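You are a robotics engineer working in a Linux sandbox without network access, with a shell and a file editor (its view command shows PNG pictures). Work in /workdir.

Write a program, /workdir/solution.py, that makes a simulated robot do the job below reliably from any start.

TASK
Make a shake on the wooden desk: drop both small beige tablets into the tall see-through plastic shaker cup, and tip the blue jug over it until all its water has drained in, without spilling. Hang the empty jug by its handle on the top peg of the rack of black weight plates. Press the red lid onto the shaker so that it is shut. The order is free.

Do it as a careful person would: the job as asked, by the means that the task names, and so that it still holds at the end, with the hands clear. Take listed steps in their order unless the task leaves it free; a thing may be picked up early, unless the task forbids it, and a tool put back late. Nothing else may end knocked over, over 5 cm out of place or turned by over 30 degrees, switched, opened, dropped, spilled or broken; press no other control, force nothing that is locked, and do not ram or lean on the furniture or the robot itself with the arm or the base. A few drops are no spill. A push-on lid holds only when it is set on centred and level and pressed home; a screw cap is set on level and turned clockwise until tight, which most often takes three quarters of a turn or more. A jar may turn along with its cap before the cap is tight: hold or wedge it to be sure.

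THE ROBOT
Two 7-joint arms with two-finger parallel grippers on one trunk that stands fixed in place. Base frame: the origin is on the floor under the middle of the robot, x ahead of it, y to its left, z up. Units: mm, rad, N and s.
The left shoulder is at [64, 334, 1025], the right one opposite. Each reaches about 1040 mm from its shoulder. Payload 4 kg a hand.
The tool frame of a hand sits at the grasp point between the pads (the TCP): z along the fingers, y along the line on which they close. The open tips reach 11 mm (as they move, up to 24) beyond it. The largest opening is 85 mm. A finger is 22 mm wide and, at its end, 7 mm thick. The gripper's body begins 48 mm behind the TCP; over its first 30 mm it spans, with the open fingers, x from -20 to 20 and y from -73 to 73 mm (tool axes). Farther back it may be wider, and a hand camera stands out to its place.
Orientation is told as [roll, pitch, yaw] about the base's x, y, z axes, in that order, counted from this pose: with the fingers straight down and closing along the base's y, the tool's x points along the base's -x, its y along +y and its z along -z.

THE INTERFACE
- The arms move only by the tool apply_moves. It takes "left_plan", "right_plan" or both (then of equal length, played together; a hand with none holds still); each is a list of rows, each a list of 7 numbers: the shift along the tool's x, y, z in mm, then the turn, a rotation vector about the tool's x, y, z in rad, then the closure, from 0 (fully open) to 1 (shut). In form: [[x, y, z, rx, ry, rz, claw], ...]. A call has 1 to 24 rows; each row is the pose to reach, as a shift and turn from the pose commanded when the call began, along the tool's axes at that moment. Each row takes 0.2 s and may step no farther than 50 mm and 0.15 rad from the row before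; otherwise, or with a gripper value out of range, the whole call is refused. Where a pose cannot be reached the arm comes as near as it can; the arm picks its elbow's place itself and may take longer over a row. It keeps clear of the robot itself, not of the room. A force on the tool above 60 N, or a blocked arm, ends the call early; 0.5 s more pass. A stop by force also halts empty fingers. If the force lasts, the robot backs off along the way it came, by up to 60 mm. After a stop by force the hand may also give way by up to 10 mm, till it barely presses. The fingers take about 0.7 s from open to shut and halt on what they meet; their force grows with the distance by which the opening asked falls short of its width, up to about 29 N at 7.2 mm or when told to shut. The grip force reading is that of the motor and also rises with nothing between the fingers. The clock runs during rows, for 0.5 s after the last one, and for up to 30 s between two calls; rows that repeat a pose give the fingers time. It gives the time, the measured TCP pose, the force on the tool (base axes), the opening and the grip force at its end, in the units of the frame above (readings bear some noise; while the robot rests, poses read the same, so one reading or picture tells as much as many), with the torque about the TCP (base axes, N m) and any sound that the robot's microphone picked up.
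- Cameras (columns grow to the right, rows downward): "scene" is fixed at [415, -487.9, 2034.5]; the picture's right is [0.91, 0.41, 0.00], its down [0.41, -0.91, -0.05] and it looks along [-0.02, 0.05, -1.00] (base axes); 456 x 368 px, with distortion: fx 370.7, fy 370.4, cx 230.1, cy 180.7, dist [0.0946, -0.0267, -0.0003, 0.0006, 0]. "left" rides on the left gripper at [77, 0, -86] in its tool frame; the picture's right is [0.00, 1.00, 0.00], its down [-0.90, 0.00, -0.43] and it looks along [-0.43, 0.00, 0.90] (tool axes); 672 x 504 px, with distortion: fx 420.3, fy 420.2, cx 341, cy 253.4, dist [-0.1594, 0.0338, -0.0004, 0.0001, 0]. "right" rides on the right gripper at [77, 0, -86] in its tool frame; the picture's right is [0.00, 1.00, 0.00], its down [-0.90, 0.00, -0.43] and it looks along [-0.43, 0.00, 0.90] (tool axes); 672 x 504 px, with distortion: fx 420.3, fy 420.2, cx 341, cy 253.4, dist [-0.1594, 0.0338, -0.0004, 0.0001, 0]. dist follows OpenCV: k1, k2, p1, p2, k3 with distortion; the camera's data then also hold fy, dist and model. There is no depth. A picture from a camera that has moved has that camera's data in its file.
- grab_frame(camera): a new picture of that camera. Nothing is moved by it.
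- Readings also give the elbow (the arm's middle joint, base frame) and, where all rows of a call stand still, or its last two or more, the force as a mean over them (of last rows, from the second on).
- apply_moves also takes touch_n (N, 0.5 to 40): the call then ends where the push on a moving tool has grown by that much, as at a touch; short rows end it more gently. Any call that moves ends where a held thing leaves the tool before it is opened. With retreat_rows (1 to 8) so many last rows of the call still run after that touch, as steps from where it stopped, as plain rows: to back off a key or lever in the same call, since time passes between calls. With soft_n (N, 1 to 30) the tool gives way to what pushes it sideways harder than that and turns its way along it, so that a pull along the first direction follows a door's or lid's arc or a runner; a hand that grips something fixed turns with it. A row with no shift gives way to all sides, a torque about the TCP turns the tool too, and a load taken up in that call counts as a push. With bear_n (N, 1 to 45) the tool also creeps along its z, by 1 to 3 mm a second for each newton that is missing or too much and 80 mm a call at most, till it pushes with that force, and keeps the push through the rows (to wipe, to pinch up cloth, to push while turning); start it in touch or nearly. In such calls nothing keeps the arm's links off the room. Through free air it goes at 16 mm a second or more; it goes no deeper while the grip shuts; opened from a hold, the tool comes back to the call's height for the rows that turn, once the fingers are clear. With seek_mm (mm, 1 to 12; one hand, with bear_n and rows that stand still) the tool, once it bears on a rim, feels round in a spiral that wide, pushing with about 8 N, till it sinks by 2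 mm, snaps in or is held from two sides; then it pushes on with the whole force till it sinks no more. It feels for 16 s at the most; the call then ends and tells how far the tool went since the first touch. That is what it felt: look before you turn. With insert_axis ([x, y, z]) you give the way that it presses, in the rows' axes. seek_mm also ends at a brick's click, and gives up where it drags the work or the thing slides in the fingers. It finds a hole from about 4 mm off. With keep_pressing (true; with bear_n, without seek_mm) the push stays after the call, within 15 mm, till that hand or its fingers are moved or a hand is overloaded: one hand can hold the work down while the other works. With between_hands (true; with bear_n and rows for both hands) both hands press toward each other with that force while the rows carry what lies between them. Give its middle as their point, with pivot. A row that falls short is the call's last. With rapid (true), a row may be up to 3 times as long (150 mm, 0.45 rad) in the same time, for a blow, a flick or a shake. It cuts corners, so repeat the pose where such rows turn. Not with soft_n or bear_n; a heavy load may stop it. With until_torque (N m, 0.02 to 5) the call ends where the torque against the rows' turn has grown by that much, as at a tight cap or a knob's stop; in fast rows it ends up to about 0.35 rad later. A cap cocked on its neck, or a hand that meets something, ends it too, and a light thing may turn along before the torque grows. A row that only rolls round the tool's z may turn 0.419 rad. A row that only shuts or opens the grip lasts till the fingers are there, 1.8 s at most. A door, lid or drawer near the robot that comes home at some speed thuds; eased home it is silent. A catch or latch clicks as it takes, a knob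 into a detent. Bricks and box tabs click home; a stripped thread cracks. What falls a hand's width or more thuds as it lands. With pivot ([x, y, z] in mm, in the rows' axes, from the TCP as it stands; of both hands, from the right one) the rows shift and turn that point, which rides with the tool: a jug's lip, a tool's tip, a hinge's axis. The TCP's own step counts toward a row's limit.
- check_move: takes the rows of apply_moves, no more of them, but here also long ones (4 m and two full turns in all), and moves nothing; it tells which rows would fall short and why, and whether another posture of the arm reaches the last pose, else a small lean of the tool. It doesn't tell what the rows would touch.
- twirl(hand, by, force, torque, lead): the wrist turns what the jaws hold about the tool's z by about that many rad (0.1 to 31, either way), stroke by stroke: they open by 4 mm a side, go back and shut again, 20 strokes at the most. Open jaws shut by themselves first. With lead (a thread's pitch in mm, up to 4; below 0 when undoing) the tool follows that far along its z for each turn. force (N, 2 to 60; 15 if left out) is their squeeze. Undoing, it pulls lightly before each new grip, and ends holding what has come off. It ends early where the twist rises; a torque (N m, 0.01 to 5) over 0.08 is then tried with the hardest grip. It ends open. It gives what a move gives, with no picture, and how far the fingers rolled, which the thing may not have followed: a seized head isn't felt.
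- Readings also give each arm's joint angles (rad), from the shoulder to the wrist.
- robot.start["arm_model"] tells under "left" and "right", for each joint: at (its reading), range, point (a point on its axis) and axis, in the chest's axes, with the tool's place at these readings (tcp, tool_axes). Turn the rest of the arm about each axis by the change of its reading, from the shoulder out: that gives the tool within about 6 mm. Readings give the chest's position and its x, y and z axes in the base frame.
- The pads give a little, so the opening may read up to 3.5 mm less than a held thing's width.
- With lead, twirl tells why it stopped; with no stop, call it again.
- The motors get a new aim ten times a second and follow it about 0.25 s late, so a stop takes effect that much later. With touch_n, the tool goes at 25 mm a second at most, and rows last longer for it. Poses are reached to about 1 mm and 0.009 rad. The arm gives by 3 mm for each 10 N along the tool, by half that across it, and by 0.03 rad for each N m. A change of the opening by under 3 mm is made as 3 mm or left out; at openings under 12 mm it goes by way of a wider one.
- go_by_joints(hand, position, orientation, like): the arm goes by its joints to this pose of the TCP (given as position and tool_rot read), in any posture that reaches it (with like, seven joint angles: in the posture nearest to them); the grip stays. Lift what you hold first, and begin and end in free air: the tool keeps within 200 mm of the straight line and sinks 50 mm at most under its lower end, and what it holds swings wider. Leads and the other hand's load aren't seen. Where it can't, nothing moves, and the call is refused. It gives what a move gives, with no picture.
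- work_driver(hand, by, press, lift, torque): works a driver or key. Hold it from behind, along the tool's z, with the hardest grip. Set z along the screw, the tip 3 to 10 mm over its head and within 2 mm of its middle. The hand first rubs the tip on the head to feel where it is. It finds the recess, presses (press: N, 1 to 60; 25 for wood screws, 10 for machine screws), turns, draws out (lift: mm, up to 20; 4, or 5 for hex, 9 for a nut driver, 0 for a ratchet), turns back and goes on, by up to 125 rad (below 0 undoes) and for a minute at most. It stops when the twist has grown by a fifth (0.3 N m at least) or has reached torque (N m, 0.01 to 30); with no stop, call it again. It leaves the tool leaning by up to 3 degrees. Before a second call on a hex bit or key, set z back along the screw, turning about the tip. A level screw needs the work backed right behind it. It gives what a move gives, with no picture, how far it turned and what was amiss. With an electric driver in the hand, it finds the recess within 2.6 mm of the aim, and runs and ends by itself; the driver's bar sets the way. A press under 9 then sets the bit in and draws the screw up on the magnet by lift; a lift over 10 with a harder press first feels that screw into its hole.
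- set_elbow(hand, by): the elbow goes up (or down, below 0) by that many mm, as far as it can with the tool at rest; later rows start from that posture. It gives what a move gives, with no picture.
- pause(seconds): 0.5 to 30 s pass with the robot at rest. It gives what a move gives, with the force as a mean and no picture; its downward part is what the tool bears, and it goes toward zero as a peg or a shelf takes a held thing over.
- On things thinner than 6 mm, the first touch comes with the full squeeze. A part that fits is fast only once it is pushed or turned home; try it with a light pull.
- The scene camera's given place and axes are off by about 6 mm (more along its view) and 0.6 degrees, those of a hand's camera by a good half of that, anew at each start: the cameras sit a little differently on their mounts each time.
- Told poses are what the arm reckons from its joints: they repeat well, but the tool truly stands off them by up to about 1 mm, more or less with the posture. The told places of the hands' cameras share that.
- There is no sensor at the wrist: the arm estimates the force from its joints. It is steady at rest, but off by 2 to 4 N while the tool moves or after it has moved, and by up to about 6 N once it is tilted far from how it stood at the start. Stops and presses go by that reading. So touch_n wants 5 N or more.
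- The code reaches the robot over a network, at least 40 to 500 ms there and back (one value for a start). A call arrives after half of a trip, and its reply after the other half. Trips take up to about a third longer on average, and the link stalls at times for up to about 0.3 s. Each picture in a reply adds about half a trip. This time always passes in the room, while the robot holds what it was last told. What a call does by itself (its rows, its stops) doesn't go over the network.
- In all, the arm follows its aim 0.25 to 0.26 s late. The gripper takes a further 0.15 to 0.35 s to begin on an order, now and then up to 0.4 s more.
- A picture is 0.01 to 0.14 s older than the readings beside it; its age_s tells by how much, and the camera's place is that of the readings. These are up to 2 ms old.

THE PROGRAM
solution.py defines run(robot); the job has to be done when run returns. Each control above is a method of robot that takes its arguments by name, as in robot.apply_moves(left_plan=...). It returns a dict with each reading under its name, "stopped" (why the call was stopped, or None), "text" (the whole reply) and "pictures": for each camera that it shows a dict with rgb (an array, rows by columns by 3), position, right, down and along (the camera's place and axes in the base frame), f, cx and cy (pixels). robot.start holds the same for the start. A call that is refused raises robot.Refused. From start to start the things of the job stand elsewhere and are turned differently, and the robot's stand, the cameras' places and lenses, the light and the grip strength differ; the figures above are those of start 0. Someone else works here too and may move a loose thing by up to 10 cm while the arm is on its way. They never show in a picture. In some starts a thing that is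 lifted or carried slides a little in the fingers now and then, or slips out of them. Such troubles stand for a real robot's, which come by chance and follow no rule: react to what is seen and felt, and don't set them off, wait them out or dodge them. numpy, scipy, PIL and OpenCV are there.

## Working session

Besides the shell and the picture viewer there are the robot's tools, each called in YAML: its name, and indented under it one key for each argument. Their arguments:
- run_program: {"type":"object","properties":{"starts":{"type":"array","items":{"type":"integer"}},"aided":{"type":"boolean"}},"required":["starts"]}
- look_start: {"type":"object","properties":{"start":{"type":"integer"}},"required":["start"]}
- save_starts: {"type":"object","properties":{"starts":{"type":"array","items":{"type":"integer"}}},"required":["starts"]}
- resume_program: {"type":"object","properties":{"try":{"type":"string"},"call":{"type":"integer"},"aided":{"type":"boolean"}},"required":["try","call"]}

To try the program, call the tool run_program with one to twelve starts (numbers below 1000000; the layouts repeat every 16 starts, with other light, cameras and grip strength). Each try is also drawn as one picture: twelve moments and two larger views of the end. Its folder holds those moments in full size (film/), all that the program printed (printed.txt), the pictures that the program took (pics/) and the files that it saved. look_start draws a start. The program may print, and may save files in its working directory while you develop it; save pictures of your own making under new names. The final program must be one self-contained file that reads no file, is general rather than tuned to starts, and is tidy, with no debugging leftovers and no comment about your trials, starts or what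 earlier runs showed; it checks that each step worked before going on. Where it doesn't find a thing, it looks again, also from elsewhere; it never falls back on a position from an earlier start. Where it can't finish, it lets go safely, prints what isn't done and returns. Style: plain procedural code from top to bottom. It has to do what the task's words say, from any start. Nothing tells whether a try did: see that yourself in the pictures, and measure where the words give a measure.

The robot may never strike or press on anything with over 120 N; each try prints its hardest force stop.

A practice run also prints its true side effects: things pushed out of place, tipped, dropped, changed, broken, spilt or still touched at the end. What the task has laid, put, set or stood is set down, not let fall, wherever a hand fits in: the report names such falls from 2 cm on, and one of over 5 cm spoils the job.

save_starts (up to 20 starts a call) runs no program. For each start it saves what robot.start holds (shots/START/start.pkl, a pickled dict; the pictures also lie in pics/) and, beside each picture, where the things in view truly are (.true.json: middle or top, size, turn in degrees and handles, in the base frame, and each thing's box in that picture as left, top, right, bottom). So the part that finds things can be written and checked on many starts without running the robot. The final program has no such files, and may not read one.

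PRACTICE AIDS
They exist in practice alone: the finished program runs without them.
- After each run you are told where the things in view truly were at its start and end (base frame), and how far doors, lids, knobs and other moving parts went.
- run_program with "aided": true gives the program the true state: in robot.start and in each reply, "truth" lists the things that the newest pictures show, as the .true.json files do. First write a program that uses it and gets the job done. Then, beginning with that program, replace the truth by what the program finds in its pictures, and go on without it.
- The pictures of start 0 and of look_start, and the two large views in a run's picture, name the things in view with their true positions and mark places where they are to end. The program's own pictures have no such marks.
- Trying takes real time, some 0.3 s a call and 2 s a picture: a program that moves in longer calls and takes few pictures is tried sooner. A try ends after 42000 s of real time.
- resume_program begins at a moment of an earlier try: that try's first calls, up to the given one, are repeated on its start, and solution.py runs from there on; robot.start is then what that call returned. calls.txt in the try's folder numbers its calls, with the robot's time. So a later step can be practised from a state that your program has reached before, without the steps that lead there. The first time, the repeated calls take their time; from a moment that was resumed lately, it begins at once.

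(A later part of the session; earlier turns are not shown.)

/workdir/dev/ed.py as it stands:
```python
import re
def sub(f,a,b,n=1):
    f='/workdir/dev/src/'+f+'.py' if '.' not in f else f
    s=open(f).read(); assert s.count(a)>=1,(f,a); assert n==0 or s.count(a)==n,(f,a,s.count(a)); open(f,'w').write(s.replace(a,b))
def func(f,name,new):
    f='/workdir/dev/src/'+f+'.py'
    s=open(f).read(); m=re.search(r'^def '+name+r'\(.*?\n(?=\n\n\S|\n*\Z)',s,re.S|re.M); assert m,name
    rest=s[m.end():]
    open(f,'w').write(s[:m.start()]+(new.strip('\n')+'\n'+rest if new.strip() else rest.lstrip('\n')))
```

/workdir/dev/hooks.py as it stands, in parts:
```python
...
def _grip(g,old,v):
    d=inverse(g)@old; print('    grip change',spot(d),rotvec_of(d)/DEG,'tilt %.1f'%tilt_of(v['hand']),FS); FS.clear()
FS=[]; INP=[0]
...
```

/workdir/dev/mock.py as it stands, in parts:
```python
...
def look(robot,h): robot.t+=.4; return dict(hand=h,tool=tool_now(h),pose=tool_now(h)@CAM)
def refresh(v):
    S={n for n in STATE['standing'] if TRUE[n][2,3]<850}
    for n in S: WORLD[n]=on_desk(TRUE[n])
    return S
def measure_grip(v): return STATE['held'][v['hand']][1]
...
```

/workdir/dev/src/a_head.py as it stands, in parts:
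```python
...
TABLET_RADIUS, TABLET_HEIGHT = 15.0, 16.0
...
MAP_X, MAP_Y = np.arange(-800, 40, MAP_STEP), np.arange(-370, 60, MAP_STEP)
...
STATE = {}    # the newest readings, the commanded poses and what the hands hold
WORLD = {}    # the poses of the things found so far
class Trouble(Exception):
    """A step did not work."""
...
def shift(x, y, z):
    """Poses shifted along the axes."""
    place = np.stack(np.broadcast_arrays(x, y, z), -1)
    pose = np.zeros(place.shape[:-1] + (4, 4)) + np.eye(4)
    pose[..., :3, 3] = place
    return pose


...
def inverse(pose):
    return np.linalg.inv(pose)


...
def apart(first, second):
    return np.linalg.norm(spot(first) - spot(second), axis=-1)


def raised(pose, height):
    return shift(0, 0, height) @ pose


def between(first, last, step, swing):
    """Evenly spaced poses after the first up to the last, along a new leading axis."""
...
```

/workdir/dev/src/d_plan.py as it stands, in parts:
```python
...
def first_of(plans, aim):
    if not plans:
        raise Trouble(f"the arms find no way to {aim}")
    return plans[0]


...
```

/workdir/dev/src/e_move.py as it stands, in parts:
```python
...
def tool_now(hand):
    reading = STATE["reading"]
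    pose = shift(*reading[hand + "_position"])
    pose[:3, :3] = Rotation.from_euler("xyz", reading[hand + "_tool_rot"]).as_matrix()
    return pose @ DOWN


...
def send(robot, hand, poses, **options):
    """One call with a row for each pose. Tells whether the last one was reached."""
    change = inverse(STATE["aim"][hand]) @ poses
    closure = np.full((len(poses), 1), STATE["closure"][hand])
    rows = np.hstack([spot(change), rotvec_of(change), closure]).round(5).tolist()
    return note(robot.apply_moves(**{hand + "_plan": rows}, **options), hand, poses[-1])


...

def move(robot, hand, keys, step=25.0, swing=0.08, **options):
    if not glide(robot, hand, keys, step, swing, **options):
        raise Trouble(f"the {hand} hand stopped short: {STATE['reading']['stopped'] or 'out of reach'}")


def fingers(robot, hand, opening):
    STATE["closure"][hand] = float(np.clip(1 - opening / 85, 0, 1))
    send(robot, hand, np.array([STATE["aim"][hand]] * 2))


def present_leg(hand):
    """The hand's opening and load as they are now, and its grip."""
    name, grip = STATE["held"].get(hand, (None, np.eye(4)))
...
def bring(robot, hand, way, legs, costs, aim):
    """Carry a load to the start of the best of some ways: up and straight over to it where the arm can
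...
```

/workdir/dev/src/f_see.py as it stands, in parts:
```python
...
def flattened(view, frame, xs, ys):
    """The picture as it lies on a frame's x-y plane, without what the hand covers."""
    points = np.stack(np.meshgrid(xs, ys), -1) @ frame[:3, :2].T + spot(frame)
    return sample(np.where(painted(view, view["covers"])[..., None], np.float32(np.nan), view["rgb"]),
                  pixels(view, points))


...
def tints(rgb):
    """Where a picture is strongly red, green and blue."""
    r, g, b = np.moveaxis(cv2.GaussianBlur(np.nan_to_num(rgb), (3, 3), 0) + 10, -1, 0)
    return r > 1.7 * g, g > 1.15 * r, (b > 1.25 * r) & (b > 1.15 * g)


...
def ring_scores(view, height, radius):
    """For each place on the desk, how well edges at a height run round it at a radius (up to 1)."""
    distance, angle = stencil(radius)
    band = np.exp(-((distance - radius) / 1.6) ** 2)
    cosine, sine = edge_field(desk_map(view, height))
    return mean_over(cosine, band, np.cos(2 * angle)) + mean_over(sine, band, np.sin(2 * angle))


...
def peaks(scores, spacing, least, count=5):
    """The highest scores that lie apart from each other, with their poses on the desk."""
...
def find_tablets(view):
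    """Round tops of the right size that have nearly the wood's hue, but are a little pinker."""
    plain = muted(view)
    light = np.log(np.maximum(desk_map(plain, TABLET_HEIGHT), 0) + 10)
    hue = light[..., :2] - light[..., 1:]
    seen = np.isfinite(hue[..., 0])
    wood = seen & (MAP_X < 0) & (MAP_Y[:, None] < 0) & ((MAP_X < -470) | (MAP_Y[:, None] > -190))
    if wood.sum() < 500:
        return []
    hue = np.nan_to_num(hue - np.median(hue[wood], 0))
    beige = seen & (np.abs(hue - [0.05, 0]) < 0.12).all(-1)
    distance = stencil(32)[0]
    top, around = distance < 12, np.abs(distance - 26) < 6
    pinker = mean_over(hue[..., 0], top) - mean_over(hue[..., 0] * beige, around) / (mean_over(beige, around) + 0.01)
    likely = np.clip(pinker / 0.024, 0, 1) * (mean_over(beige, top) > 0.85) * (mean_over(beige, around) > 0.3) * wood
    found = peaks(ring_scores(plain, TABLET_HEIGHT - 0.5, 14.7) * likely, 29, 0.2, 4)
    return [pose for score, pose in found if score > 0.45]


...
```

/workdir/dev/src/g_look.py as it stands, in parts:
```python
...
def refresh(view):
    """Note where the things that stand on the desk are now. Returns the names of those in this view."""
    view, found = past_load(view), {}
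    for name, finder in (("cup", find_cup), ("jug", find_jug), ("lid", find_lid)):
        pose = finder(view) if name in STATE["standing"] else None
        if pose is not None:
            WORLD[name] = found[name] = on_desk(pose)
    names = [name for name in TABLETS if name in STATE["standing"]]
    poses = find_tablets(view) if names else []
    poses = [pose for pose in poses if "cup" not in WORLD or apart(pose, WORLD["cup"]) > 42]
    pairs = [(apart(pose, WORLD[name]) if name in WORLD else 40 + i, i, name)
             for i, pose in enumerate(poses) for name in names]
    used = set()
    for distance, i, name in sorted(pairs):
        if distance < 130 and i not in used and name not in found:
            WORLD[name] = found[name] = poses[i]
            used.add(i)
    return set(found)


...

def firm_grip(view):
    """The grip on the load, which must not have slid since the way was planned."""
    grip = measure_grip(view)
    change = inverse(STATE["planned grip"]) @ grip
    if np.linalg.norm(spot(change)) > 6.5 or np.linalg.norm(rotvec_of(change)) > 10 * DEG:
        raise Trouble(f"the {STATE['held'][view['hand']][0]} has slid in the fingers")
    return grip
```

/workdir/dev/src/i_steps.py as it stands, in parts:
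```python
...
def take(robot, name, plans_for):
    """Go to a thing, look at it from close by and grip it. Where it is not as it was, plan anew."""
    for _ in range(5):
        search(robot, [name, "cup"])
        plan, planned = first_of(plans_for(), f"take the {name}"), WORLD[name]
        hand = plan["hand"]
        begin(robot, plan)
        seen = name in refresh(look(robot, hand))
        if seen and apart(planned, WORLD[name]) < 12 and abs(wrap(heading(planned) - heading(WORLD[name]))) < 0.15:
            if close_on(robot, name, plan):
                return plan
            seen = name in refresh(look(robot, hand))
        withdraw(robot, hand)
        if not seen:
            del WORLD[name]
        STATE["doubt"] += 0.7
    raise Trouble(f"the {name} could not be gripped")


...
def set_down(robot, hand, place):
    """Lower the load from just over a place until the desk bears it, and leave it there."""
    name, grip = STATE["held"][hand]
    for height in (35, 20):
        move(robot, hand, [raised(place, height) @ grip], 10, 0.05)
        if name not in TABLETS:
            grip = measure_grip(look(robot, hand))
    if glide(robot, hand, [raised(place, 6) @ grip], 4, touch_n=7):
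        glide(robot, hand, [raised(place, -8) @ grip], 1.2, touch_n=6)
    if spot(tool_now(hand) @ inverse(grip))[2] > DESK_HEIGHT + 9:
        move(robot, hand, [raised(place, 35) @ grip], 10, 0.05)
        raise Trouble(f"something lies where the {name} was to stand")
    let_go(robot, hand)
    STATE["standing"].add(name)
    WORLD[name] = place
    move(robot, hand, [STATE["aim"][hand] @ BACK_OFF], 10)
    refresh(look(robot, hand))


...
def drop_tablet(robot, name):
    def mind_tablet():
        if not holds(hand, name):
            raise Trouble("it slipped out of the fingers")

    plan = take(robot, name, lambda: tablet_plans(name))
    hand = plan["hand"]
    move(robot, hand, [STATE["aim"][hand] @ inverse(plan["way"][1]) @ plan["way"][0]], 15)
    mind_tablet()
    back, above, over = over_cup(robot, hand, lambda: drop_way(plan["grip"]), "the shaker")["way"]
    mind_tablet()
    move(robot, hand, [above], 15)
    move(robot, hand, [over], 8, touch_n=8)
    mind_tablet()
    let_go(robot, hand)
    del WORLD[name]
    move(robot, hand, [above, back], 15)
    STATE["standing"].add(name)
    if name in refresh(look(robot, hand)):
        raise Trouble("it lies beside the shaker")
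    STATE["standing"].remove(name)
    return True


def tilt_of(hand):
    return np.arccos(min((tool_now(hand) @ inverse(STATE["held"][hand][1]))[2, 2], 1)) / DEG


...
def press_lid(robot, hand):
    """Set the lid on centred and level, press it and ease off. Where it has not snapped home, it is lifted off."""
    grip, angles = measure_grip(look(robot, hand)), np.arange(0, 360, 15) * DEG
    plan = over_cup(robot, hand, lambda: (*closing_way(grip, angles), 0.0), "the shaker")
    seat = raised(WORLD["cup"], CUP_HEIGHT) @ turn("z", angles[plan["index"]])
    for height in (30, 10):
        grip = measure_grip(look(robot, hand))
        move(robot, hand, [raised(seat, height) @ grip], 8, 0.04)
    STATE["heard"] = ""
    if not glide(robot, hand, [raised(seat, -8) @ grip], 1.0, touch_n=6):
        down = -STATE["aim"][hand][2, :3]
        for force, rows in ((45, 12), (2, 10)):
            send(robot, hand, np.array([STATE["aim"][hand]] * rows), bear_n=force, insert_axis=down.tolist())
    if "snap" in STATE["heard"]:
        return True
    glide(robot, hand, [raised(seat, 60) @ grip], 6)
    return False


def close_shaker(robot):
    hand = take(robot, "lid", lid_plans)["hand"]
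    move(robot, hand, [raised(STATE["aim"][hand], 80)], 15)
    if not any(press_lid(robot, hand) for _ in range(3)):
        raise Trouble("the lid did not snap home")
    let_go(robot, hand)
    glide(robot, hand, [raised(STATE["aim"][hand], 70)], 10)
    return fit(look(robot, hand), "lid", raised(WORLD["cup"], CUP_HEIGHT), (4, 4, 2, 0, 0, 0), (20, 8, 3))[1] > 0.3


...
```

```bash
cd /workdir; cat > /tmp/e.py <<'E'
exec(open('/workdir/dev/ed.py').read())
# tablets
sub('f_see','''    found = peaks(ring_scores(plain, TABLET_HEIGHT - 0.5, 14.7) * likely, 29, 0.2, 4)
    return [pose for score, pose in found if score > 0.45]''','''    rings = (2 * ring_scores(plain, TABLET_HEIGHT - 0.5, 14.7) + ring_scores(plain, 0.5, 14.7)) / 3
    return [pose for score, pose in peaks(rings * likely * (MAP_Y[:, None] > -265), 29, 0.2, 4) if score > 0.38]''')
sub('g_look','if name in WORLD else 40 + i, i, name)','if name in WORLD else 110 + i, i, name)')
sub('i_steps','''    if name in refresh(look(robot, hand)):
        raise Trouble("it lies beside the shaker")
    STATE["standing"].remove(name)
''','''    if name in refresh(look(robot, hand)) and apart(WORLD[name], WORLD["cup"]) < 110:
        raise Trouble("it lies beside the shaker")
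    STATE["standing"].remove(name)
    WORLD.pop(name, None)
''')
sub('i_steps','''        plan, planned = first_of(plans_for(), f"take the {name}"), WORLD[name]
        hand = plan["hand"]
''','''        plans, planned = plans_for(), WORLD[name]
        if not plans:
            STATE["missed"].add(name)
        plan = first_of(plans, f"take the {name}")
        hand = plan["hand"]
''')
# moving
func('e_move','glide','''
def finely(first, keys, step, swing):
    """Closely spaced poses from a first one through key poses."""
    fine = [first]
    for key in keys:
        fine += list(between(fine[-1], key, step / 8, swing / 8))
    return np.array(fine)


def glide(robot, hand, keys, step=25.0, swing=0.08, **options):
    """Straight stretches through key poses, each call eased in and out. Tells whether it got there."""
    fine = finely(STATE["aim"][hand], keys, step, swing)
    for part in np.array_split(np.arange(1, len(fine)), int(np.ceil((len(fine) - 1) / 160))):
        count = int(np.ceil(len(part) / 8)) + 3
        pace = np.minimum(np.minimum(np.arange(count) + 1, count - np.arange(count)), 3)
        rows = part[0] - 1 + np.round(np.cumsum(pace) / pace.sum() * len(part)).astype(int)
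        if not send(robot, hand, fine[rows], **options):
            return False
    return True
''')
func('e_move','move','''
def move(robot, hand, keys, step=25.0, swing=0.08, **options):
    """A glide that has to get there. Where it is stopped, the hand comes back a little the way it went."""
    trail = finely(STATE["aim"][hand], keys, step, swing)
    if glide(robot, hand, keys, step, swing, **options):
        return
    reason = STATE["reading"]["stopped"] or "out of reach"
    if "left the tool" not in reason:
        here = np.argmin(np.linalg.norm((trail - tool_now(hand)) * [300, 300, 300, 1], axis=(1, 2)))
        glide(robot, hand, trail[here::-8][:5], step, swing)
    raise Trouble(f"the {hand} hand stopped short: {reason}")
''')
sub('i_steps','''            grip = measure_grip(look(robot, hand))
    if glide(robot, hand, [raised(place, 6)''','''            grip = firm_grip(look(robot, hand))
    if glide(robot, hand, [raised(place, 6)''')
sub('i_steps','''    name, grip = STATE["held"][hand]
    plan = bring(robot, hand, *standing_way''','''    name, grip = STATE["held"][hand]
    STATE["planned grip"] = grip
    plan = bring(robot, hand, *standing_way''')
sub('i_steps','''        raise Trouble("the lid did not snap home")''','''        raise Trouble("the lid did not snap home")''')
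sub('i_steps','''    glide(robot, hand, [raised(seat, 60) @ grip], 6)
    return False''','''    glide(robot, hand, [raised(seat, 60) @ grip], 6)
    STATE["doubt"] += 2
    return False''')
sub('g_look','''def firm_grip(view):''','''def water_seen(view):
    """How much of the held jug's mouth shows grey water instead of its blue inside."""
    mouth, across = view["tool"] @ inverse(STATE["held"][view["hand"]][1]) @ shift(0, 0, 100), np.arange(-26, 27.0)
    inside = flattened(view, mouth, across, across)
    seen = np.isfinite(inside[..., 0]) & (np.hypot(across, across[:, None]) < 25)
    return (seen & ~tints(inside)[2]).sum() / (seen.sum() + 1)


def firm_grip(view):''')
sub('/workdir/dev/hooks.py',"'tilt %.1f'%tilt_of(v['hand']),FS)","'tilt %.1f'%tilt_of(v['hand']),FS,'water %.2f'%water_seen(v) if STATE['held'][v['hand']][0]=='jug' else '')")
E
python3 /tmp/e.py
cat > dev/mockall.sh <<'E'
(OMP_NUM_THREADS=1 python3 dev/mock.py 0 1 2 3 4 5 6 7 $* > /tmp/o1 2>&1 &  OMP_NUM_THREADS=1 python3 dev/mock.py 8 9 10 11 12 13 14 15 $* > /tmp/o2 2>&1; wait); cat /tmp/o1 /tmp/o2 | cut -c1-260
E
sh dev/mockall.sh
```

```text
0 5 sim 278 cpu 13 tR220/0:2.5 >shaker:1.7 tR200/10:1.7 >shaker:1.5 jR0/30:1.2 tip122 >down:1.5 set[-360  -55] jR150/15:1.4 >peg:1.8 lR230/0:1.9 >shaker:0.4
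1 5 sim 268 cpu 12 tR180/5:2.8 >shaker:1.6 tR180/20:1.8 >shaker:2.5 jR330/15:5.8 tip122 >down:1.5 set[-320  -55] jR150/15:1.4 >peg:0.5 lR230/0:1.9 >shaker:0.4
2 5 sim 282 cpu 13 tR170/10:2.8 >shaker:1.9 tR210/5:1.8 >shaker:1.6 jR330/15:3.5 tip122 >down:1.5 set[-400  -55] jR150/15:1.4 >peg:2.7 lR230/0:1.9 >shaker:0.4
3 5 sim 273 cpu 13 tR60/5:1.6 >shaker:1.8 tR120/10:2.5 >shaker:1.8 jR0/30:1.2 tip122 >down:1.6 set[-400  -55] jR150/15:1.4 >peg:1.2 lR230/0:1.9 >shaker:0.5
4 5 sim 289 cpu 16 tR130/0:3.9 >shaker:2.5 tR150/60:4.2 >shaker:1.7 jR345/30:1.2 tip122 >down:2.4 set[-360  -55] jR150/15:2.2 >peg:1.5 lR230/0:1.9 >shaker:0.2
5 5 sim 282 cpu 8 jR320/30:5.6 tip122 >down:3.8 set[-560 -125] jR150/30:2.4 >peg:1.2 tR100/35:2.6 >shaker:2.1 tR130/40:2.4 >shaker:1.6 lR140/12:2.7 >shaker:0.2
6 5 sim 311 cpu 14 tR210/30:5.3 >shaker:1.6 tL110/65:9.9 >shaker:2.1 jR140/30:7.0 set[-360  -55] jR30/45:2.2 tip122 >down:2.8 set[-360  -90] jR140/30:2.7 >peg:0.4 lR140/12:2.5 >shaker:0.7
7 5 sim 275 cpu 9 tL70/45:4.3 >shaker:2.0 tL130/40:3.0 >shaker:2.1 jR330/45:3.4 tip122 >down:7.7 set[-360  -55] jR220/15:6.9 >peg:6.1 lR290/0:2.2 >shaker:0.6
8 5 sim 265 cpu 10 tR50/5:3.2 >shaker:1.7 tR130/20:1.8 >shaker:1.7 jR15/30:2.4 tip122 >down:1.7 set[-280  -55] jR150/15:1.6 >peg:0.9 lR290/0:2.0 >shaker:1.1
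9 5 sim 269 cpu 12 tR80/35:2.0 >shaker:1.9 tR110/15:1.8 >shaker:3.0 jR330/30:2.1 tip122 >down:2.0 set[-560 -125] jR140/0:1.9 >peg:1.2 lR290/0:1.9 >shaker:0.9
10 5 sim 280 cpu 11 tR70/30:2.0 >shaker:1.7 tR120/15:1.8 >shaker:3.0 jR30/15:6.7 tip122 >down:1.6 set[-320  -55] jR150/15:1.5 >peg:0.5 lR230/0:1.9 >shaker:0.5
11 5 sim 312 cpu 14 tL80/25:2.8 >shaker:2.1 tL120/50:3.4 >shaker:2.1 jL195/60:3.8 set[-400  -55] jR345/30:2.4 tip122 >down:3.8 set[-440  -55] jR140/30:3.7 >peg:0.4 lR140/12:2.5 >shaker:1.4
12 5 sim 292 cpu 10 tL50/40:2.9 >shaker:2.3 tL120/55:3.5 >shaker:2.1 jL15/45:4.8 set[-400  -55] jR30/45:3.9 tip122 >down:4.9 set[-400  -90] jR140/30:4.8 >peg:2.1 lR140/12:2.5 >shaker:0.2
13 5 sim 320 cpu 16 tL90/20:2.8 >shaker:2.8 tL120/55:3.7 >shaker:2.1 jR220/30:6.4 set[-360  -55] jR345/30:2.3 tip122 >down:3.5 set[-360  -55] jR210/15:3.3 >peg:2.4 lR290/0:2.0 >shaker:0.5
14 5 sim 269 cpu 9 tR130/10:5.0 >shaker:2.3 tR110/35:2.0 >shaker:1.8 jR30/45:2.0 tip122 >down:2.2 set[-320  -55] jR140/30:2.0 >peg:0.3 lR140/12:2.5 >shaker:0.2
15 5 sim 292 cpu 20 tR160/5:3.1 >shaker:2.0 tR280/0:1.7 >shaker:1.9 jR0/30:1.8 tip122 >down:1.7 set[-360  -55] jR150/15:1.4 >peg:1.3 lR220/0:3.1 >shaker:0.5
```

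```bash
cd /workdir; cat dev/src/*.py dev/hooks.py > solution.py; python3 -c "compile(open('solution.py').read(),'s','exec')"
```

```text
(no output)
```

run_program:
  starts: [48,49,51,52,56,57]

```text
start 48: the program ran to its end; ended at 366 s after 177 calls; force stops 0; side effects: none; picture: runs/022_start48/film.png
truly, at the start (base frame, mm): whey tablet middle [417.0, -690.0, 788.0], turned 100.0 degrees; shaker top [317.0, -692.0, 788.0], turned 148.0 degrees; whey tablet middle [685.0, -702.0, 788.0], turned 35.0 degrees; milk jug middle [516.0, -723.0, 830.0], turned 141.0 degrees; shaker cup middle [317.0, -692.0, 855.0], turned 148.0 degrees; plate tree top peg top [635.0, -120.0, 1132.0], turned -90.0 degrees; weight plate middle [677.0, -120.0, 1117.0], turned -90.0 degrees; weight plate middle [703.0, -120.0, 1117.0], turned -90.0 degrees; weight plate middle [668.0, -120.0, 897.0], turned -90.0 degrees
truly, at the end (base frame, mm): whey tablet middle [317.0, -694.0, 796.0], turned -14.0 degrees; milk jug middle [602.0, -120.0, 1081.0], turned 91.0 degrees; shaker cup middle [318.0, -692.0, 855.0], turned 148.0 degrees; plate tree top peg top [635.0, -120.0, 1132.0], turned -90.0 degrees; shaker lid middle [318.0, -692.0, 947.0], turned 15.0 degrees
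truly, parts that move: spray booth lamp switch slides from 0 (shut) to 16 (open) mm: 0 at the start, 0 to 0 on the way, 0 at the end; spray booth fan switch slides from 0 (shut) to 16 (open) mm: 0 at the start, 0 to 0 on the way, 0 at the end; coin counter zero button slides from 0 (shut) to 2 (open) mm: -0 at the start, -0 to -0 on the way, -0 at the end
0.1 F[-1.5 -0.4  0.6] slack0.52  
#151 look right 0.89 [-2.8 -2.   3.8] 
      fit jug 0.73 [-2.   1.7  1.5] [1.8 1.2 0.1]
===== close_shaker [] t=311
  -- take ['lid'] t=311
  begin right 230/0 cost 1.7
#156 look right 0.89 [-2.8 -2.   3.8] 
    seen: lid [-560.1 -218.6]  moved0.9   scores [0.38, 0.87]
#157 326.2 apply r rows4  desk[-559.9 -218.9  123.6] op51.8/0.0 F[ 2.5  0.2 -0.1] slack0.83  
#158 329.1 apply r rows10 touch desk[-559.9 -218.6   73. ] op51.8/0.0 F[ 1.1 -0.1 -0.5] slack0.82  
#159 look right 0.89 [-2.8 -2.   3.8] 
      fit lid 0.87 [0.1 0.1 0.1] [0.  0.  0.1]
#160 331.6 apply r rows8 touch desk[-559.7 -218.3   37.6] op51.8/0.2 F[ 1.4 -0.6 -0.1] slack0.82  
#161 look right 0.89 [-2.8 -2.   3.8] 
      fit lid 0.75 [-0.2 -0.   0.2] [0.  0.  0.3]
#162 333.5 apply r rows2  desk[-559.5 -218.6   38.3] op31.7/25.4 F[ 1.5 -0.9  0. ] slack0.82  
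#163 335.9 apply r rows9  desk[-560.  -218.4  118.8] op31.7/24.8 F[ 0.4  0.7 -0.4] slack0.83  
  -- press_lid ['right'] t=336
#164 look right 0.89 [-2.8 -2.   3.8] 
    grip change [-0.5  0.  -0.6] [ 0.1 -0.4  0. ] tilt 0.4 [0.89] 
#165 339.6 apply r rows14  desk[-535.5  -98.   267.3] op31.7/25.3 F[ 0.8  0.5 -0.6] slack0.64  
  brought the shaker cost 0.6 1
#166 look right 0.89 [-2.8 -2.   3.8] 
    seen: cup [-511.8  -50.6]  moved1.8   scores [1.34]
#167 look right 0.89 [-2.8 -2.   3.8] 
    grip change [0.  0.1 0. ] [ 0.  -0.1 -0. ] tilt 0.2 [0.82] 
#168 343.3 apply r rows13  desk[-511.2  -49.6  217.6] op31.7/24.8 F[-0.3  0.5 -1. ] slack0.82  
#169 look right 0.89 [-2.8 -2.   3.8] 
    grip change [-0.1 -0.2 -0.3] [-0.1  0.5  0.1] tilt 0.6 [0.85] 
#170 345.3 apply r rows6  desk[-511.7  -49.9  197. ] op31.7/25.2 F[1.  0.3 0.9] slack0.88  
#171 348.5 apply r rows22 touch desk[-512.   -49.9  190.7] op31.7/24.9 F[0.4 1.  1.5] slack0.88 stopped in row 13 (right hand): the force on the tool changed by as much as was asked; the commanded pose now  
#172 351.5 apply r rows12 bear desk[-511.4  -50.8  188.4] op31.7/24.4 F[-6.1  7.3 44.6] slack0.88  heard: snap
#173 354.0 apply r rows10 bear desk[-511.6  -50.5  188.6] op31.7/24.9 F[ 0.1 -0.2  0.2] slack0.88  
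#174 355.6 apply r rows2  desk[-511.5  -50.6  187.5] op52.5/0.2 F[ 0.9 -0.2  0.3] slack0.88  
#175 358.2 apply r rows10  desk[-511.8  -49.9  258.3] op52.5/0.1 F[ 1.2  0.6 -0.9] slack0.71  
#176 look right 0.89 [-2.8 -2.   3.8] 
      fit lid 0.89 [ 0.1 -0.2  0.9] [ 0.  0. -0.]
END ['hang', 'lid', 'pour', 'tablet 1', 'tablet 2'] t=366 calls 177 pics 56 cpu 38

start 49: the program ran to its end; ended at 573 s after 261 calls; force stops 0; side effects: none; picture: runs/022_start49/film.png
truly, at the start (base frame, mm): whey tablet middle [438.0, -699.0, 788.0], turned -12.0 degrees; shaker top [335.0, -644.0, 788.0], turned 0.0 degrees; whey tablet middle [757.0, -698.0, 788.0], turned 74.0 degrees; milk jug middle [534.0, -697.0, 830.0], turned -71.0 degrees; shaker cup middle [335.0, -644.0, 855.0], turned 0.0 degrees; plate tree top peg top [635.0, -70.0, 1132.0], turned -90.0 degrees; weight plate middle [677.0, -70.0, 1117.0], turned -90.0 degrees; weight plate middle [703.0, -70.0, 1117.0], turned -90.0 degrees; weight plate middle [668.0, -70.0, 897.0], turned -90.0 degrees; weight plate middle [700.0, -70.0, 897.0], turned -90.0 degrees
truly, at the end (base frame, mm): milk jug middle [599.0, -70.0, 1081.0], turned 91.0 degrees; shaker cup middle [335.0, -642.0, 855.0], turned 1.0 degrees; plate tree top peg top [635.0, -70.0, 1132.0], turned -90.0 degrees; shaker lid middle [335.0, -642.0, 947.0], turned -26.0 degrees; pound coin middle [139.0, -646.0, 785.0], turned 70.0 degrees; fifty pence coin middle [174.0, -660.0, 785.0], turned 0.0 degrees; coin dish middle [150.0, -670.0, 787.0], turned 0.0 degrees
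truly, parts that move: spray booth lamp switch slides from 0 (shut) to 16 (open) mm: 0 at the start, 0 to 0 on the way, 0 at the end; spray booth fan switch slides from 0 (shut) to 16 (open) mm: 0 at the start, 0 to 0 on the way, 0 at the end; coin counter zero button slides from 0 (shut) to 2 (open) mm: -0 at the start, -0 to -0 on the way, -0 at the end
.7] slack0.53  
#235 look right 0.87 [ 1.2 -2.9 -1.5] 
      fit jug 0.67 [2.3 0.4 8.3] [0.  1.9 0.7]
===== close_shaker [] t=512
  -- take ['lid'] t=512
  begin right 240/0 cost 1.9
#240 look right 0.87 [ 1.2 -2.9 -1.5] 
    seen: lid [-558.9 -221.6]  moved0.5   scores [0.36, 0.91]
#241 528.6 apply r rows4  desk[-559.3 -222.4  123.9] op52.1/0.0 F[ 0.2  1.3 -0.6] slack0.56  
#242 532.0 apply r rows10 touch desk[-559.7 -222.1   73.8] op52.1/0.0 F[-0.3  0.9  0.3] slack0.53  
#243 look right 0.87 [ 1.2 -2.9 -1.5] 
      fit lid 0.86 [-0.   0.2  0.8] [0. 0. 0.]
#244 535.1 apply r rows8 touch desk[-559.6 -222.    38.5] op52.1/0.1 F[0.3 0.7 0.4] slack0.50  
#245 look right 0.87 [ 1.2 -2.9 -1.5] 
      fit lid 0.75 [-0.   0.2  0.8] [0.  0.  0.2]
#246 538.1 apply r rows2  desk[-559.5 -221.8   38.9] op31.5/23.6 F[-0.2 -0.2  1.8] slack0.50  
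#247 540.7 apply r rows9  desk[-559.3 -222.1  118.8] op31.5/24.0 F[ 0.3 -0.2  0. ] slack0.56  
  -- press_lid ['right'] t=541
#248 look right 0.87 [ 1.2 -2.9 -1.5] 
    grip change [ 1.   0.1 -0.2] [ 0.1 -0.4 -0. ] tilt 0.5 [0.86] 
#249 545.4 apply r rows16  desk[-537.8  -80.8  267.4] op31.2/23.8 F[-0.8 -0.2  0.1] slack0.69  
  brought the shaker cost 0.5 22
#250 look right 0.87 [ 1.2 -2.9 -1.5] 
    seen: cup [-493.7  -54.3]  moved1.3   scores [1.1]
#251 look right 0.87 [ 1.2 -2.9 -1.5] 
    grip change [2.1 0.  8.4] [-0.1 -3.9 -0.1] tilt 3.8 [0.35, 0.68, 0.68, 0.69] 
#252 549.7 apply r rows11  desk[-497.8  -55.7  226.2] op31.2/24.2 F[ 0.1 -1.5  0. ] slack0.81  
#253 look right 0.87 [ 1.2 -2.9 -1.5] 
    grip change [-0.1  0.   2.8] [ 0.   0.  -0.1] tilt 0.1 [0.71] 
#254 552.2 apply r rows6  desk[-496.8  -55.7  209.1] op31.2/23.9 F[-0.3  0.   1.8] slack0.82  
#255 555.6 apply r rows22 touch desk[-496.3  -56.6  203. ] op31.2/24.1 F[ 0.  -0.5  0.2] slack0.81 stopped in row 13 (right hand): the force on the tool changed by as much as was asked; the commanded pose now  
#256 558.8 apply r rows12 bear desk[-496.5  -57.3  188.7] op31.2/24.0 F[-4.7  7.2 44.7] slack0.78  heard: snap
#257 561.6 apply r rows10 bear desk[-497.3  -56.1  189.4] op31.2/23.4 F[-1.   2.   1.5] slack0.78  
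#258 563.2 apply r rows2  desk[-497.3  -56.2  189.4] op52.4/0.2 F[-0.2  0.8  1. ] slack0.79  
#259 566.0 apply r rows10  desk[-497.2  -56.4  259.2] op52.4/0.0 F[ 0.   0.  -1.9] slack0.71  
#260 look right 0.87 [ 1.2 -2.9 -1.5] 
      fit lid 0.90 [-0.5  0.8  1.8] [ 0.  0. -0.]
END ['hang', 'lid', 'pour', 'tablet 1', 'tablet 2'] t=572 calls 261 pics 81 cpu 48

start 51: the program ran to its end; ended at 325 s after 156 calls; force stops 0; side effects: none; picture: runs/022_start51/film.png
truly, at the start (base frame, mm): whey tablet middle [365.0, -723.0, 788.0], turned 64.0 degrees; shaker top [219.0, -648.0, 788.0], turned -67.0 degrees; whey tablet middle [567.0, -738.0, 788.0], turned -144.0 degrees; milk jug middle [462.0, -668.0, 830.0], turned 121.0 degrees; shaker cup middle [219.0, -648.0, 855.0], turned -67.0 degrees; plate tree top peg top [585.0, -70.0, 1132.0], turned -90.0 degrees; weight plate middle [627.0, -70.0, 1117.0], turned -90.0 degrees; weight plate middle [653.0, -70.0, 1117.0], turned -90.0 degrees; weight plate middle [618.0, -70.0, 897.0], turned -90.0 degrees; weight plate middle [650.0, -70.0, 897.0], turned -90.0 degrees
truly, at the end (base frame, mm): milk jug middle [551.0, -70.0, 1081.0], turned 90.0 degrees; shaker cup middle [221.0, -647.0, 855.0], turned -68.0 degrees; plate tree top peg top [585.0, -70.0, 1132.0], turned -90.0 degrees; shaker lid middle [221.0, -647.0, 947.0], turned 15.0 degrees; fifty pence coin middle [124.0, -660.0, 785.0], turned 0.0 degrees; pound coin middle [89.0, -646.0, 785.0], turned 70.0 degrees
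truly, parts that move: spray booth lamp switch slides from 0 (shut) to 16 (open) mm: 0 at the start, 0 to 0 on the way, 0 at the end; spray booth fan switch slides from 0 (shut) to 16 (open) mm: 0 at the start, 0 to 0 on the way, 0 at the end; coin counter zero button slides from 0 (shut) to 2 (open) mm: -0 at the start, -0 to -0 on the way, -0 at the end
0.0 F[-1.1 -0.9  4.8] slack0.42  
#130 look right 0.90 [-1.9  3.2  2.5] 
      fit jug 0.77 [-3.7  6.1  0.1] [ 2.8  2.8 -0.8]
===== close_shaker [] t=268
  -- take ['lid'] t=268
  begin right 240/0 cost 1.5
#135 look right 0.90 [-1.9  3.2  2.5] 
    seen: lid [-562.5 -220.5]  moved0.7   scores [0.35, 0.78]
#136 283.7 apply r rows4  desk[-562.8 -220.7  123.7] op52.0/0.1 F[-0.8 -0.8  2.4] slack0.60  
#137 286.7 apply r rows10 touch desk[-561.7 -220.5   73.1] op52.0/0.0 F[-0.5 -0.6  3.1] slack0.58  
#138 look right 0.90 [-1.9  3.2  2.5] 
      fit lid 0.83 [0.5 0.3 1.4] [0.  0.  0.1]
#139 289.4 apply r rows8 touch desk[-562.5 -220.7   37.9] op52.0/0.2 F[-1.  -1.3  2.2] slack0.57  
#140 look right 0.90 [-1.9  3.2  2.5] 
      fit lid 0.74 [0.7 0.7 1.7] [ 0.   0.  -0.2]
#141 291.2 apply r rows2  desk[-562.4 -220.8   38.4] op31.6/24.7 F[-1.  -1.4  2.4] slack0.57  
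#142 293.7 apply r rows9  desk[-562.5 -220.5  118.7] op31.6/24.6 F[-1.9 -1.   0.1] slack0.60  
  -- press_lid ['right'] t=294
#143 look right 0.90 [-1.9  3.2  2.5] 
    grip change [ 1.6  0.1 -1.5] [ 0.2 -0.8  0.1] tilt 0.8 [0.91] 
#144 297.6 apply r rows14  desk[-575.9 -110.4  267.8] op31.6/24.9 F[-0.8 -0.2  2.3] slack0.47  
  brought the shaker cost 0.6 1
#145 look right 0.90 [-1.9  3.2  2.5] 
    seen: cup [-561.1  -58.4]  moved1.5   scores [1.24]
#146 look right 0.90 [-1.9  3.2  2.5] 
    grip change [ 0.   0.1 -0.2] [ 0.2  0.1 -0. ] tilt 0.4 [0.83] 
#147 301.6 apply r rows13  desk[-562.1  -59.6  216.7] op31.6/24.9 F[-0.8  0.1  1.5] slack0.57  
#148 look right 0.90 [-1.9  3.2  2.5] 
    grip change [ 0. -0.  0.] [-0.  0. -0.] tilt 0.4 [0.87] 
#149 303.8 apply r rows6  desk[-562.1  -59.9  196.5] op31.6/25.1 F[ 0.1 -1.7  0.6] slack0.57  
#150 306.7 apply r rows22 touch desk[-561.1  -59.6  190.9] op31.6/25.2 F[0.7 0.  2.1] slack0.58 stopped in row 11 (right hand): the force on the tool changed by as much as was asked; the commanded pose now  
#151 309.8 apply r rows12 bear desk[-560.2  -60.7  189.1] op31.6/24.3 F[-2.5  6.9 45. ] slack0.58  heard: snap
#152 312.4 apply r rows10 bear desk[-561.4  -59.4  189.5] op31.6/25.0 F[-1.2 -1.3  1.2] slack0.57  
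#153 314.1 apply r rows2  desk[-561.5  -59.4  189.5] op52.4/0.1 F[-1.5 -1.6  1.1] slack0.57  
#154 316.9 apply r rows11  desk[-562.2  -60.5  259.9] op52.4/0.1 F[-0.2 -0.7  1.8] slack0.59  
#155 look right 0.90 [-1.9  3.2  2.5] 
      fit lid 0.92 [0.3 1.4 2.5] [ 0.  0. -0.]
END ['hang', 'lid', 'pour', 'tablet 1', 'tablet 2'] t=325 calls 156 pics 48 cpu 32

start 52: the program ran to its end; ended at 356 s after 170 calls; force stops 0; side effects: none; picture: runs/022_start52/film.png
truly, at the start (base frame, mm): whey tablet middle [710.0, -284.0, 788.0], turned 179.0 degrees; shaker top [600.0, -314.0, 788.0], turned 30.0 degrees; whey tablet middle [975.0, 20.0, 788.0], turned 166.0 degrees; milk jug middle [782.0, -190.0, 830.0], turned -112.0 degrees; shaker cup middle [600.0, -314.0, 855.0], turned 30.0 degrees; plate tree top peg top [428.0, 329.0, 1132.0], turned -45.0 degrees; weight plate middle [458.0, 358.0, 1117.0], turned -45.0 degrees; weight plate middle [476.0, 377.0, 1117.0], turned -45.0 degrees; weight plate middle [451.0, 352.0, 897.0], turned -45.0 degrees; weight plate middle [474.0, 375.0, 897.0], turned -45.0 degrees
truly, at the end (base frame, mm): whey tablet middle [611.0, -323.0, 796.0], turned 164.0 degrees; milk jug middle [403.0, 304.0, 1081.0], turned 135.0 degrees; shaker cup middle [600.0, -313.0, 855.0], turned 30.0 degrees; plate tree top peg top [428.0, 329.0, 1132.0], turned -45.0 degrees; weight plate middle [458.0, 358.0, 1117.0], turned -45.0 degrees; weight plate middle [476.0, 377.0, 1117.0], turned -45.0 degrees; primer can button middle [254.0, -679.0, 933.0], slid to -0.0 (shut 0.0, open 4.0); weight plate middle [451.0, 352.0, 897.0], turned -45.0 degrees; weight plate middle [474.0, 375.0, 897.0], turned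 -45.0 degrees; brush glass middle [368.0, -552.0, 822.0], turned 45.0 degrees; primer can middle [254.0, -679.0, 851.0], turned 45.0 degrees; pound coin middle [485.0, -429.0, 785.0], turned 115.0 degrees; shaker lid middle [600.0, -313.0, 947.0], turned 60.0 degrees
truly, parts that move: spray booth lamp switch slides from 0 (shut) to 16 (open) mm: 0 at the start, 0 to 0 on the way, 0 at the end; spray booth fan switch slides from 0 (shut) to 16 (open) mm: 0 at the start, 0 to 0 on the way, 0 at the end; coin counter zero button slides from 0 (shut) to 2 (open) mm: -0 at the start, -0 to -0 on the way, -0 at the end; primer can button slides from 0 (shut) to 4 (open) mm: -0 at the start, -0 to -0 on the way, -0 at the end
7  293.6] op85.3/0.0 F[-2.4 -1.  -0.2] slack0.51  
#142 305.2 apply r rows14  desk[-240.4  415.1  313.4] op85.3/0.0 F[-1.7 -2.2 -0.6] slack0.38  
#143 look right 0.88 [0.5 1.1 2.3] 
      fit jug 0.72 [-2.8  5.3  0.8] [ 3.   2.4 -0.3]
===== close_shaker [] t=305
  -- take ['lid'] t=305
  begin right 230/0 cost 1.8
#147 look right 0.88 [0.5 1.1 2.3] 
    seen: lid [-557.6 -218.9]  moved0.1   scores [0.4, 0.76]
#148 316.5 apply r rows4  desk[-558.  -219.1  123.3] op52.1/0.2 F[-2.7 -0.7 -0.8] slack0.62  
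#149 319.4 apply r rows10 touch desk[-557.9 -219.2   73. ] op52.1/0.0 F[-0.7 -0.7 -0.7] slack0.74  
#150 look right 0.88 [0.5 1.1 2.3] 
      fit lid 0.91 [0.3 0.1 1. ] [ 0.   0.  -0.1]
#151 321.9 apply r rows8 touch desk[-558.  -218.7   38.2] op52.1/0.0 F[-1.4 -2.  -1.2] slack0.81  
#152 look right 0.88 [0.5 1.1 2.3] 
      fit lid 0.87 [0.4 0.3 1.3] [0.  0.  0.1]
#153 323.5 apply r rows2  desk[-558.  -218.8   38.5] op31.5/42.0 F[-1.6 -2.  -0.9] slack0.81  
#154 326.0 apply r rows9  desk[-557.6 -219.   118.9] op31.5/41.9 F[-1.9 -2.5 -2.4] slack0.64  
  -- press_lid ['right'] t=326
#155 look right 0.88 [0.5 1.1 2.3] 
    grip change [ 0.8  0.1 -0.7] [ 0.2 -0.6  0.1] tilt 0.7 [0.89] 
  brought the shaker cost 0.1 1
#158 look right 0.88 [0.5 1.1 2.3] 
    seen: cup [-525.1  -53.4]  moved2.2   scores [1.45]
#159 look right 0.88 [0.5 1.1 2.3] 
    grip change [-0.1 -0.  -0.3] [0.  0.3 0. ] tilt 0.3 [0.81] 
#160 332.8 apply r rows13  desk[-525.6  -54.   217.4] op31.5/41.5 F[-0.7 -0.4 -1.8] slack0.65  
#161 look right 0.88 [0.5 1.1 2.3] 
    grip change [-0.  -0.   0.2] [-0.1  0.  -0.1] tilt 0.3 [0.87] 
#162 334.8 apply r rows6  desk[-525.6  -54.2  197.7] op31.5/41.9 F[-2.4  0.1 -2.2] slack0.72  
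#163 337.9 apply r rows21 touch desk[-525.6  -54.3  191.3] op31.5/42.0 F[-1.  -2.6  1.2] slack0.74 stopped in row 13 (right hand): the force on the tool changed by as much as was asked; the commanded pose now  
#164 341.0 apply r rows12 bear desk[-524.9  -55.   188.9] op31.9/41.9 F[-10.4   0.5  44.6] slack0.76  heard: snap
#165 343.6 apply r rows10 bear desk[-525.1  -54.8  189. ] op31.5/42.1 F[-1.5  0.6  1.6] slack0.75  
#166 345.0 apply r rows2  desk[-525.7  -54.   187. ] op52.5/0.2 F[-1.9  0.5 -0.9] slack0.75  
#167 347.8 apply r rows11  desk[-525.4  -54.   256.8] op52.5/0.0 F[-0.3 -1.2 -1.5] slack0.56  
#168 look right 0.88 [0.5 1.1 2.3] 
      fit lid 0.90 [ 0.5 -1.   2.2] [ 0.  0. -0.]
END ['hang', 'lid', 'pour', 'tablet 1', 'tablet 2'] t=356 calls 170 pics 53 cpu 37

start 56: the program ran to its end; ended at 313 s after 146 calls; force stops 0; side effects: none; picture: runs/022_start56/film.png
truly, at the start (base frame, mm): whey tablet middle [394.0, -700.0, 788.0], turned 175.0 degrees; shaker top [298.0, -703.0, 788.0], turned 162.0 degrees; whey tablet middle [718.0, -604.0, 788.0], turned -160.0 degrees; milk jug middle [493.0, -624.0, 830.0], turned 3.0 degrees; shaker cup middle [298.0, -703.0, 855.0], turned 162.0 degrees; plate tree top peg top [585.0, -70.0, 1132.0], turned -90.0 degrees; weight plate middle [627.0, -70.0, 1117.0], turned -90.0 degrees; weight plate middle [653.0, -70.0, 1117.0], turned -90.0 degrees; weight plate middle [618.0, -70.0, 897.0], turned -90.0 degrees; weight plate middle [650.0, -70.0, 897.0], turned -90.0 degrees
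truly, at the end (base frame, mm): shaker top [296.0, -701.0, 788.0], turned 162.0 degrees; whey tablet middle [294.0, -701.0, 796.0], turned 130.0 degrees; milk jug middle [551.0, -70.0, 1081.0], turned 90.0 degrees; shaker cup middle [296.0, -701.0, 855.0], turned 162.0 degrees; plate tree top peg top [585.0, -70.0, 1132.0], turned -90.0 degrees; shaker lid middle [296.0, -701.0, 947.0], turned 15.0 degrees; fifty pence coin middle [124.0, -660.0, 785.0], turned 0.0 degrees; pound coin middle [89.0, -646.0, 785.0], turned 70.0 degrees
truly, parts that move: spray booth lamp switch slides from 0 (shut) to 16 (open) mm: 0 at the start, 0 to 0 on the way, 0 at the end; spray booth fan switch slides from 0 (shut) to 16 (open) mm: 0 at the start, 0 to 0 on the way, 0 at the end; coin counter zero button slides from 0 (shut) to 2 (open) mm: -0 at the start, -0 to -0 on the way, -0 at the end
5 -2.4] slack0.79  
#120 look right 0.88 [ 4.1 -1.8 -5. ] 
      fit jug 0.74 [-0.8  2.3  0.4] [ 2.1  0.6 -0.1]
===== close_shaker [] t=256
  -- take ['lid'] t=256
  begin right 280/0 cost 1.4
#124 look right 0.88 [ 4.1 -1.8 -5. ] 
    seen: lid [-563.6 -218.5]  moved3.2   scores [0.0, 0.88]
#125 269.5 apply r rows4  desk[-564.1 -218.3  123.2] op52.1/0.1 F[-1.5 -0.2 -2. ] slack0.54  
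#126 272.5 apply r rows10 touch desk[-563.5 -218.6   73.3] op52.1/0.0 F[-0.1  0.   0.5] slack0.62  
#127 look right 0.88 [ 4.1 -1.8 -5. ] 
      fit lid 0.82 [-0.3 -0.2  0.3] [ 0.   0.  -0.1]
#128 275.4 apply r rows8 touch desk[-563.2 -218.5   38. ] op52.1/0.1 F[ 0.6 -0.7  0.6] slack0.68  
#129 look right 0.88 [ 4.1 -1.8 -5. ] 
      fit lid 0.88 [-0.3 -0.1  0.6] [0.  0.  0.3]
#130 277.6 apply r rows2  desk[-563.4 -218.8   38.5] op31.3/41.7 F[ 0.8 -0.6  0.4] slack0.68  
#131 280.2 apply r rows9  desk[-563.  -218.1  118.6] op31.3/41.9 F[ 0.1  1.  -2.4] slack0.54  
  -- press_lid ['right'] t=280
#132 look right 0.88 [ 4.1 -1.8 -5. ] 
    grip change [ 0.1 -0.1 -0.7] [-0.2  0.  -0. ] tilt 0.1 [0.88] 
#133 284.3 apply r rows14  desk[-465.2 -158.2  268.1] op31.3/42.2 F[-0.6 -0.2 -2.5] slack0.29  
  brought the shaker cost 0.8 1
#134 look right 0.88 [ 4.1 -1.8 -5. ] 
    seen: cup [-487.  -111.1]  moved0.8   scores [1.53]
#135 look right 0.88 [ 4.1 -1.8 -5. ] 
    grip change [ 0.1 -0.  -0.2] [-0.1 -0.1  0. ] tilt 0.4 [0.86] 
#136 288.6 apply r rows12  desk[-487.  -111.5  217.6] op31.3/42.1 F[ 0.3 -0.6 -2.5] slack0.43  
#137 look right 0.88 [ 4.1 -1.8 -5. ] 
    grip change [-0.1 -0.  -0. ] [-0.   0.1 -0. ] tilt 0.5 [0.81] 
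#138 290.9 apply r rows6  desk[-487.2 -111.4  197.5] op31.3/41.9 F[-0.2  1.6 -0.6] slack0.48  
#139 294.1 apply r rows22 touch desk[-487.6 -110.9  191.1] op31.3/41.6 F[-1.   1.2  2.3] slack0.49 stopped in row 12 (right hand): the force on the tool changed by as much as was asked; the commanded pose now  
#140 297.2 apply r rows12 bear desk[-487.6 -110.9  188.9] op31.3/41.6 F[-9.3  3.2 45.6] slack0.52  heard: snap
#141 300.0 apply r rows10 bear desk[-487.2 -111.2  189.1] op31.3/41.9 F[-0.3  0.7  0.8] slack0.51  
#142 301.7 apply r rows2  desk[-487.  -111.3  187.7] op52.1/0.0 F[ 0.  -0.1 -0.2] slack0.50  
#143 304.5 apply r rows10  desk[-486.3 -111.   258.6] op52.1/0.1 F[-1.4  1.2 -1.5] slack0.37  
#144 look right 0.88 [ 4.1 -1.8 -5. ] 
      fit lid 0.89 [-0.9  1.5  1.4] [0. 0. 0.]
END ['hang', 'lid', 'pour', 'tablet 1', 'tablet 2'] t=313 calls 146 pics 48 cpu 28

start 57: the program ran to its end; ended at 327 s after 156 calls; force stops 0; side effects: none; picture: runs/022_start57/film.png
truly, at the start (base frame, mm): whey tablet middle [393.0, -661.0, 788.0], turned 68.0 degrees; shaker top [377.0, -745.0, 788.0], turned 157.0 degrees; whey tablet middle [687.0, -755.0, 788.0], turned -146.0 degrees; milk jug middle [498.0, -751.0, 830.0], turned 110.0 degrees; shaker cup middle [377.0, -745.0, 855.0], turned 157.0 degrees; plate tree top peg top [635.0, -120.0, 1132.0], turned -90.0 degrees; weight plate middle [677.0, -120.0, 1117.0], turned -90.0 degrees; weight plate middle [703.0, -120.0, 1117.0], turned -90.0 degrees; weight plate middle [668.0, -120.0, 897.0], turned -90.0 degrees
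truly, at the end (base frame, mm): milk jug middle [601.0, -120.0, 1081.0], turned 90.0 degrees; shaker cup middle [377.0, -745.0, 855.0], turned 157.0 degrees; plate tree top peg top [635.0, -120.0, 1132.0], turned -90.0 degrees; shaker lid middle [377.0, -745.0, 947.0], turned -60.0 degrees
truly, parts that move: spray booth lamp switch slides from 0 (shut) to 16 (open) mm: 0 at the start, 0 to 0 on the way, 0 at the end; spray booth fan switch slides from 0 (shut) to 16 (open) mm: 0 at the start, 0 to 0 on the way, 0 at the end; coin counter zero button slides from 0 (shut) to 2 (open) mm: -0 at the start, -0 to -0 on the way, -0 at the end
0.1 F[ 0.6 -1.   2.2] slack0.27  
#126 look right 0.90 [-0.6  1.1  3.9] 
      fit jug 0.83 [-3.6  5.7  1.8] [ 3.5  2.2 -0.3]
===== close_shaker [] t=262
  -- take ['lid'] t=262
  begin right 250/0 cost 1.6
#131 look right 0.90 [-0.6  1.1  3.9] 
    seen: lid [-561.2 -219.6]  moved0.8   scores [0.6, 0.85]
#132 276.0 apply r rows4  desk[-560.9 -219.7  123.6] op52.4/0.0 F[-0.4  1.4 -1.3] slack0.45  
#133 279.0 apply r rows10 touch desk[-561.2 -219.5   73.2] op52.4/0.0 F[-0.2 -1.2  0.8] slack0.53  
#134 look right 0.90 [-0.6  1.1  3.9] 
      fit lid 0.82 [0.1 0.3 0.8] [ 0.  0. -0.]
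#135 281.8 apply r rows8 touch desk[-560.8 -219.3   38.6] op52.4/0.1 F[-1.8  0.2 -0.1] slack0.59  
#136 look right 0.90 [-0.6  1.1  3.9] 
      fit lid 0.92 [0.1 0.8 1.2] [0.  0.  0.2]
#137 283.9 apply r rows2  desk[-560.7 -219.4   38.8] op31.9/37.5 F[-1.9  0.1  0. ] slack0.59  
#138 286.4 apply r rows9  desk[-561.3 -219.7  118.3] op31.9/37.5 F[ 0.4 -2.  -1.9] slack0.45  
  -- press_lid ['right'] t=286
#139 look right 0.90 [-0.6  1.1  3.9] 
    grip change [ 0.6  0.  -0.5] [ 0.  -0.3 -0. ] tilt 0.4 [0.91] 
#140 292.3 apply r rows23  desk[-506.5 -113.8  267.3] op31.9/37.5 F[0.  1.9 1. ] slack0.38  
  brought the shaker cost 1.9 20
#141 look right 0.90 [-0.6  1.1  3.9] 
    seen: cup [-453.7 -104.2]  moved2.1   scores [1.42]
#142 look right 0.90 [-0.6  1.1  3.9] 
    grip change [-0.   0.  -0.1] [-0.   0.1 -0. ] tilt 0.2 [0.83] 
#143 296.6 apply r rows13  desk[-454.2 -104.3  217.7] op31.9/38.2 F[ 1.5 -0.4 -1.3] slack0.41  
#144 look right 0.90 [-0.6  1.1  3.9] 
    grip change [0.1 0.  0. ] [ 0.1 -0.2  0. ] tilt 0.1 [0.88] 
#145 298.8 apply r rows6  desk[-454.3 -104.1  198.2] op31.9/37.5 F[ 0.8  1.  -0.4] slack0.39  
#146 302.2 apply r rows21 touch desk[-454.2 -104.2  191.4] op31.9/38.4 F[-1.7  0.4  1. ] slack0.39 stopped in row 13 (right hand): the force on the tool changed by as much as was asked; the commanded pose now  
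#147 305.3 apply r rows12 bear desk[-453.3 -104.7  188.6] op31.9/37.9 F[-5.8  4.2 44.2] slack0.38  heard: snap
#148 308.0 apply r rows10 bear desk[-453.8 -104.7  188.8] op31.9/37.8 F[-0.4  1.6  3. ] slack0.39  
#149 309.5 apply r rows2  desk[-454.1 -104.2  187.6] op52.4/0.0 F[-0.7 -0.2 -0.2] slack0.39  
#150 312.4 apply r rows11  desk[-454.2 -104.   257.6] op52.4/0.1 F[ 0.8  1.2 -0.2] slack0.39  
#151 look right 0.90 [-0.6  1.1  3.9] 
      fit lid 0.92 [-0.1 -0.5  2.1] [0. 0. 0.]
END ['hang', 'lid', 'pour', 'tablet 1', 'tablet 2'] t=327 calls 156 pics 47 cpu 29
```

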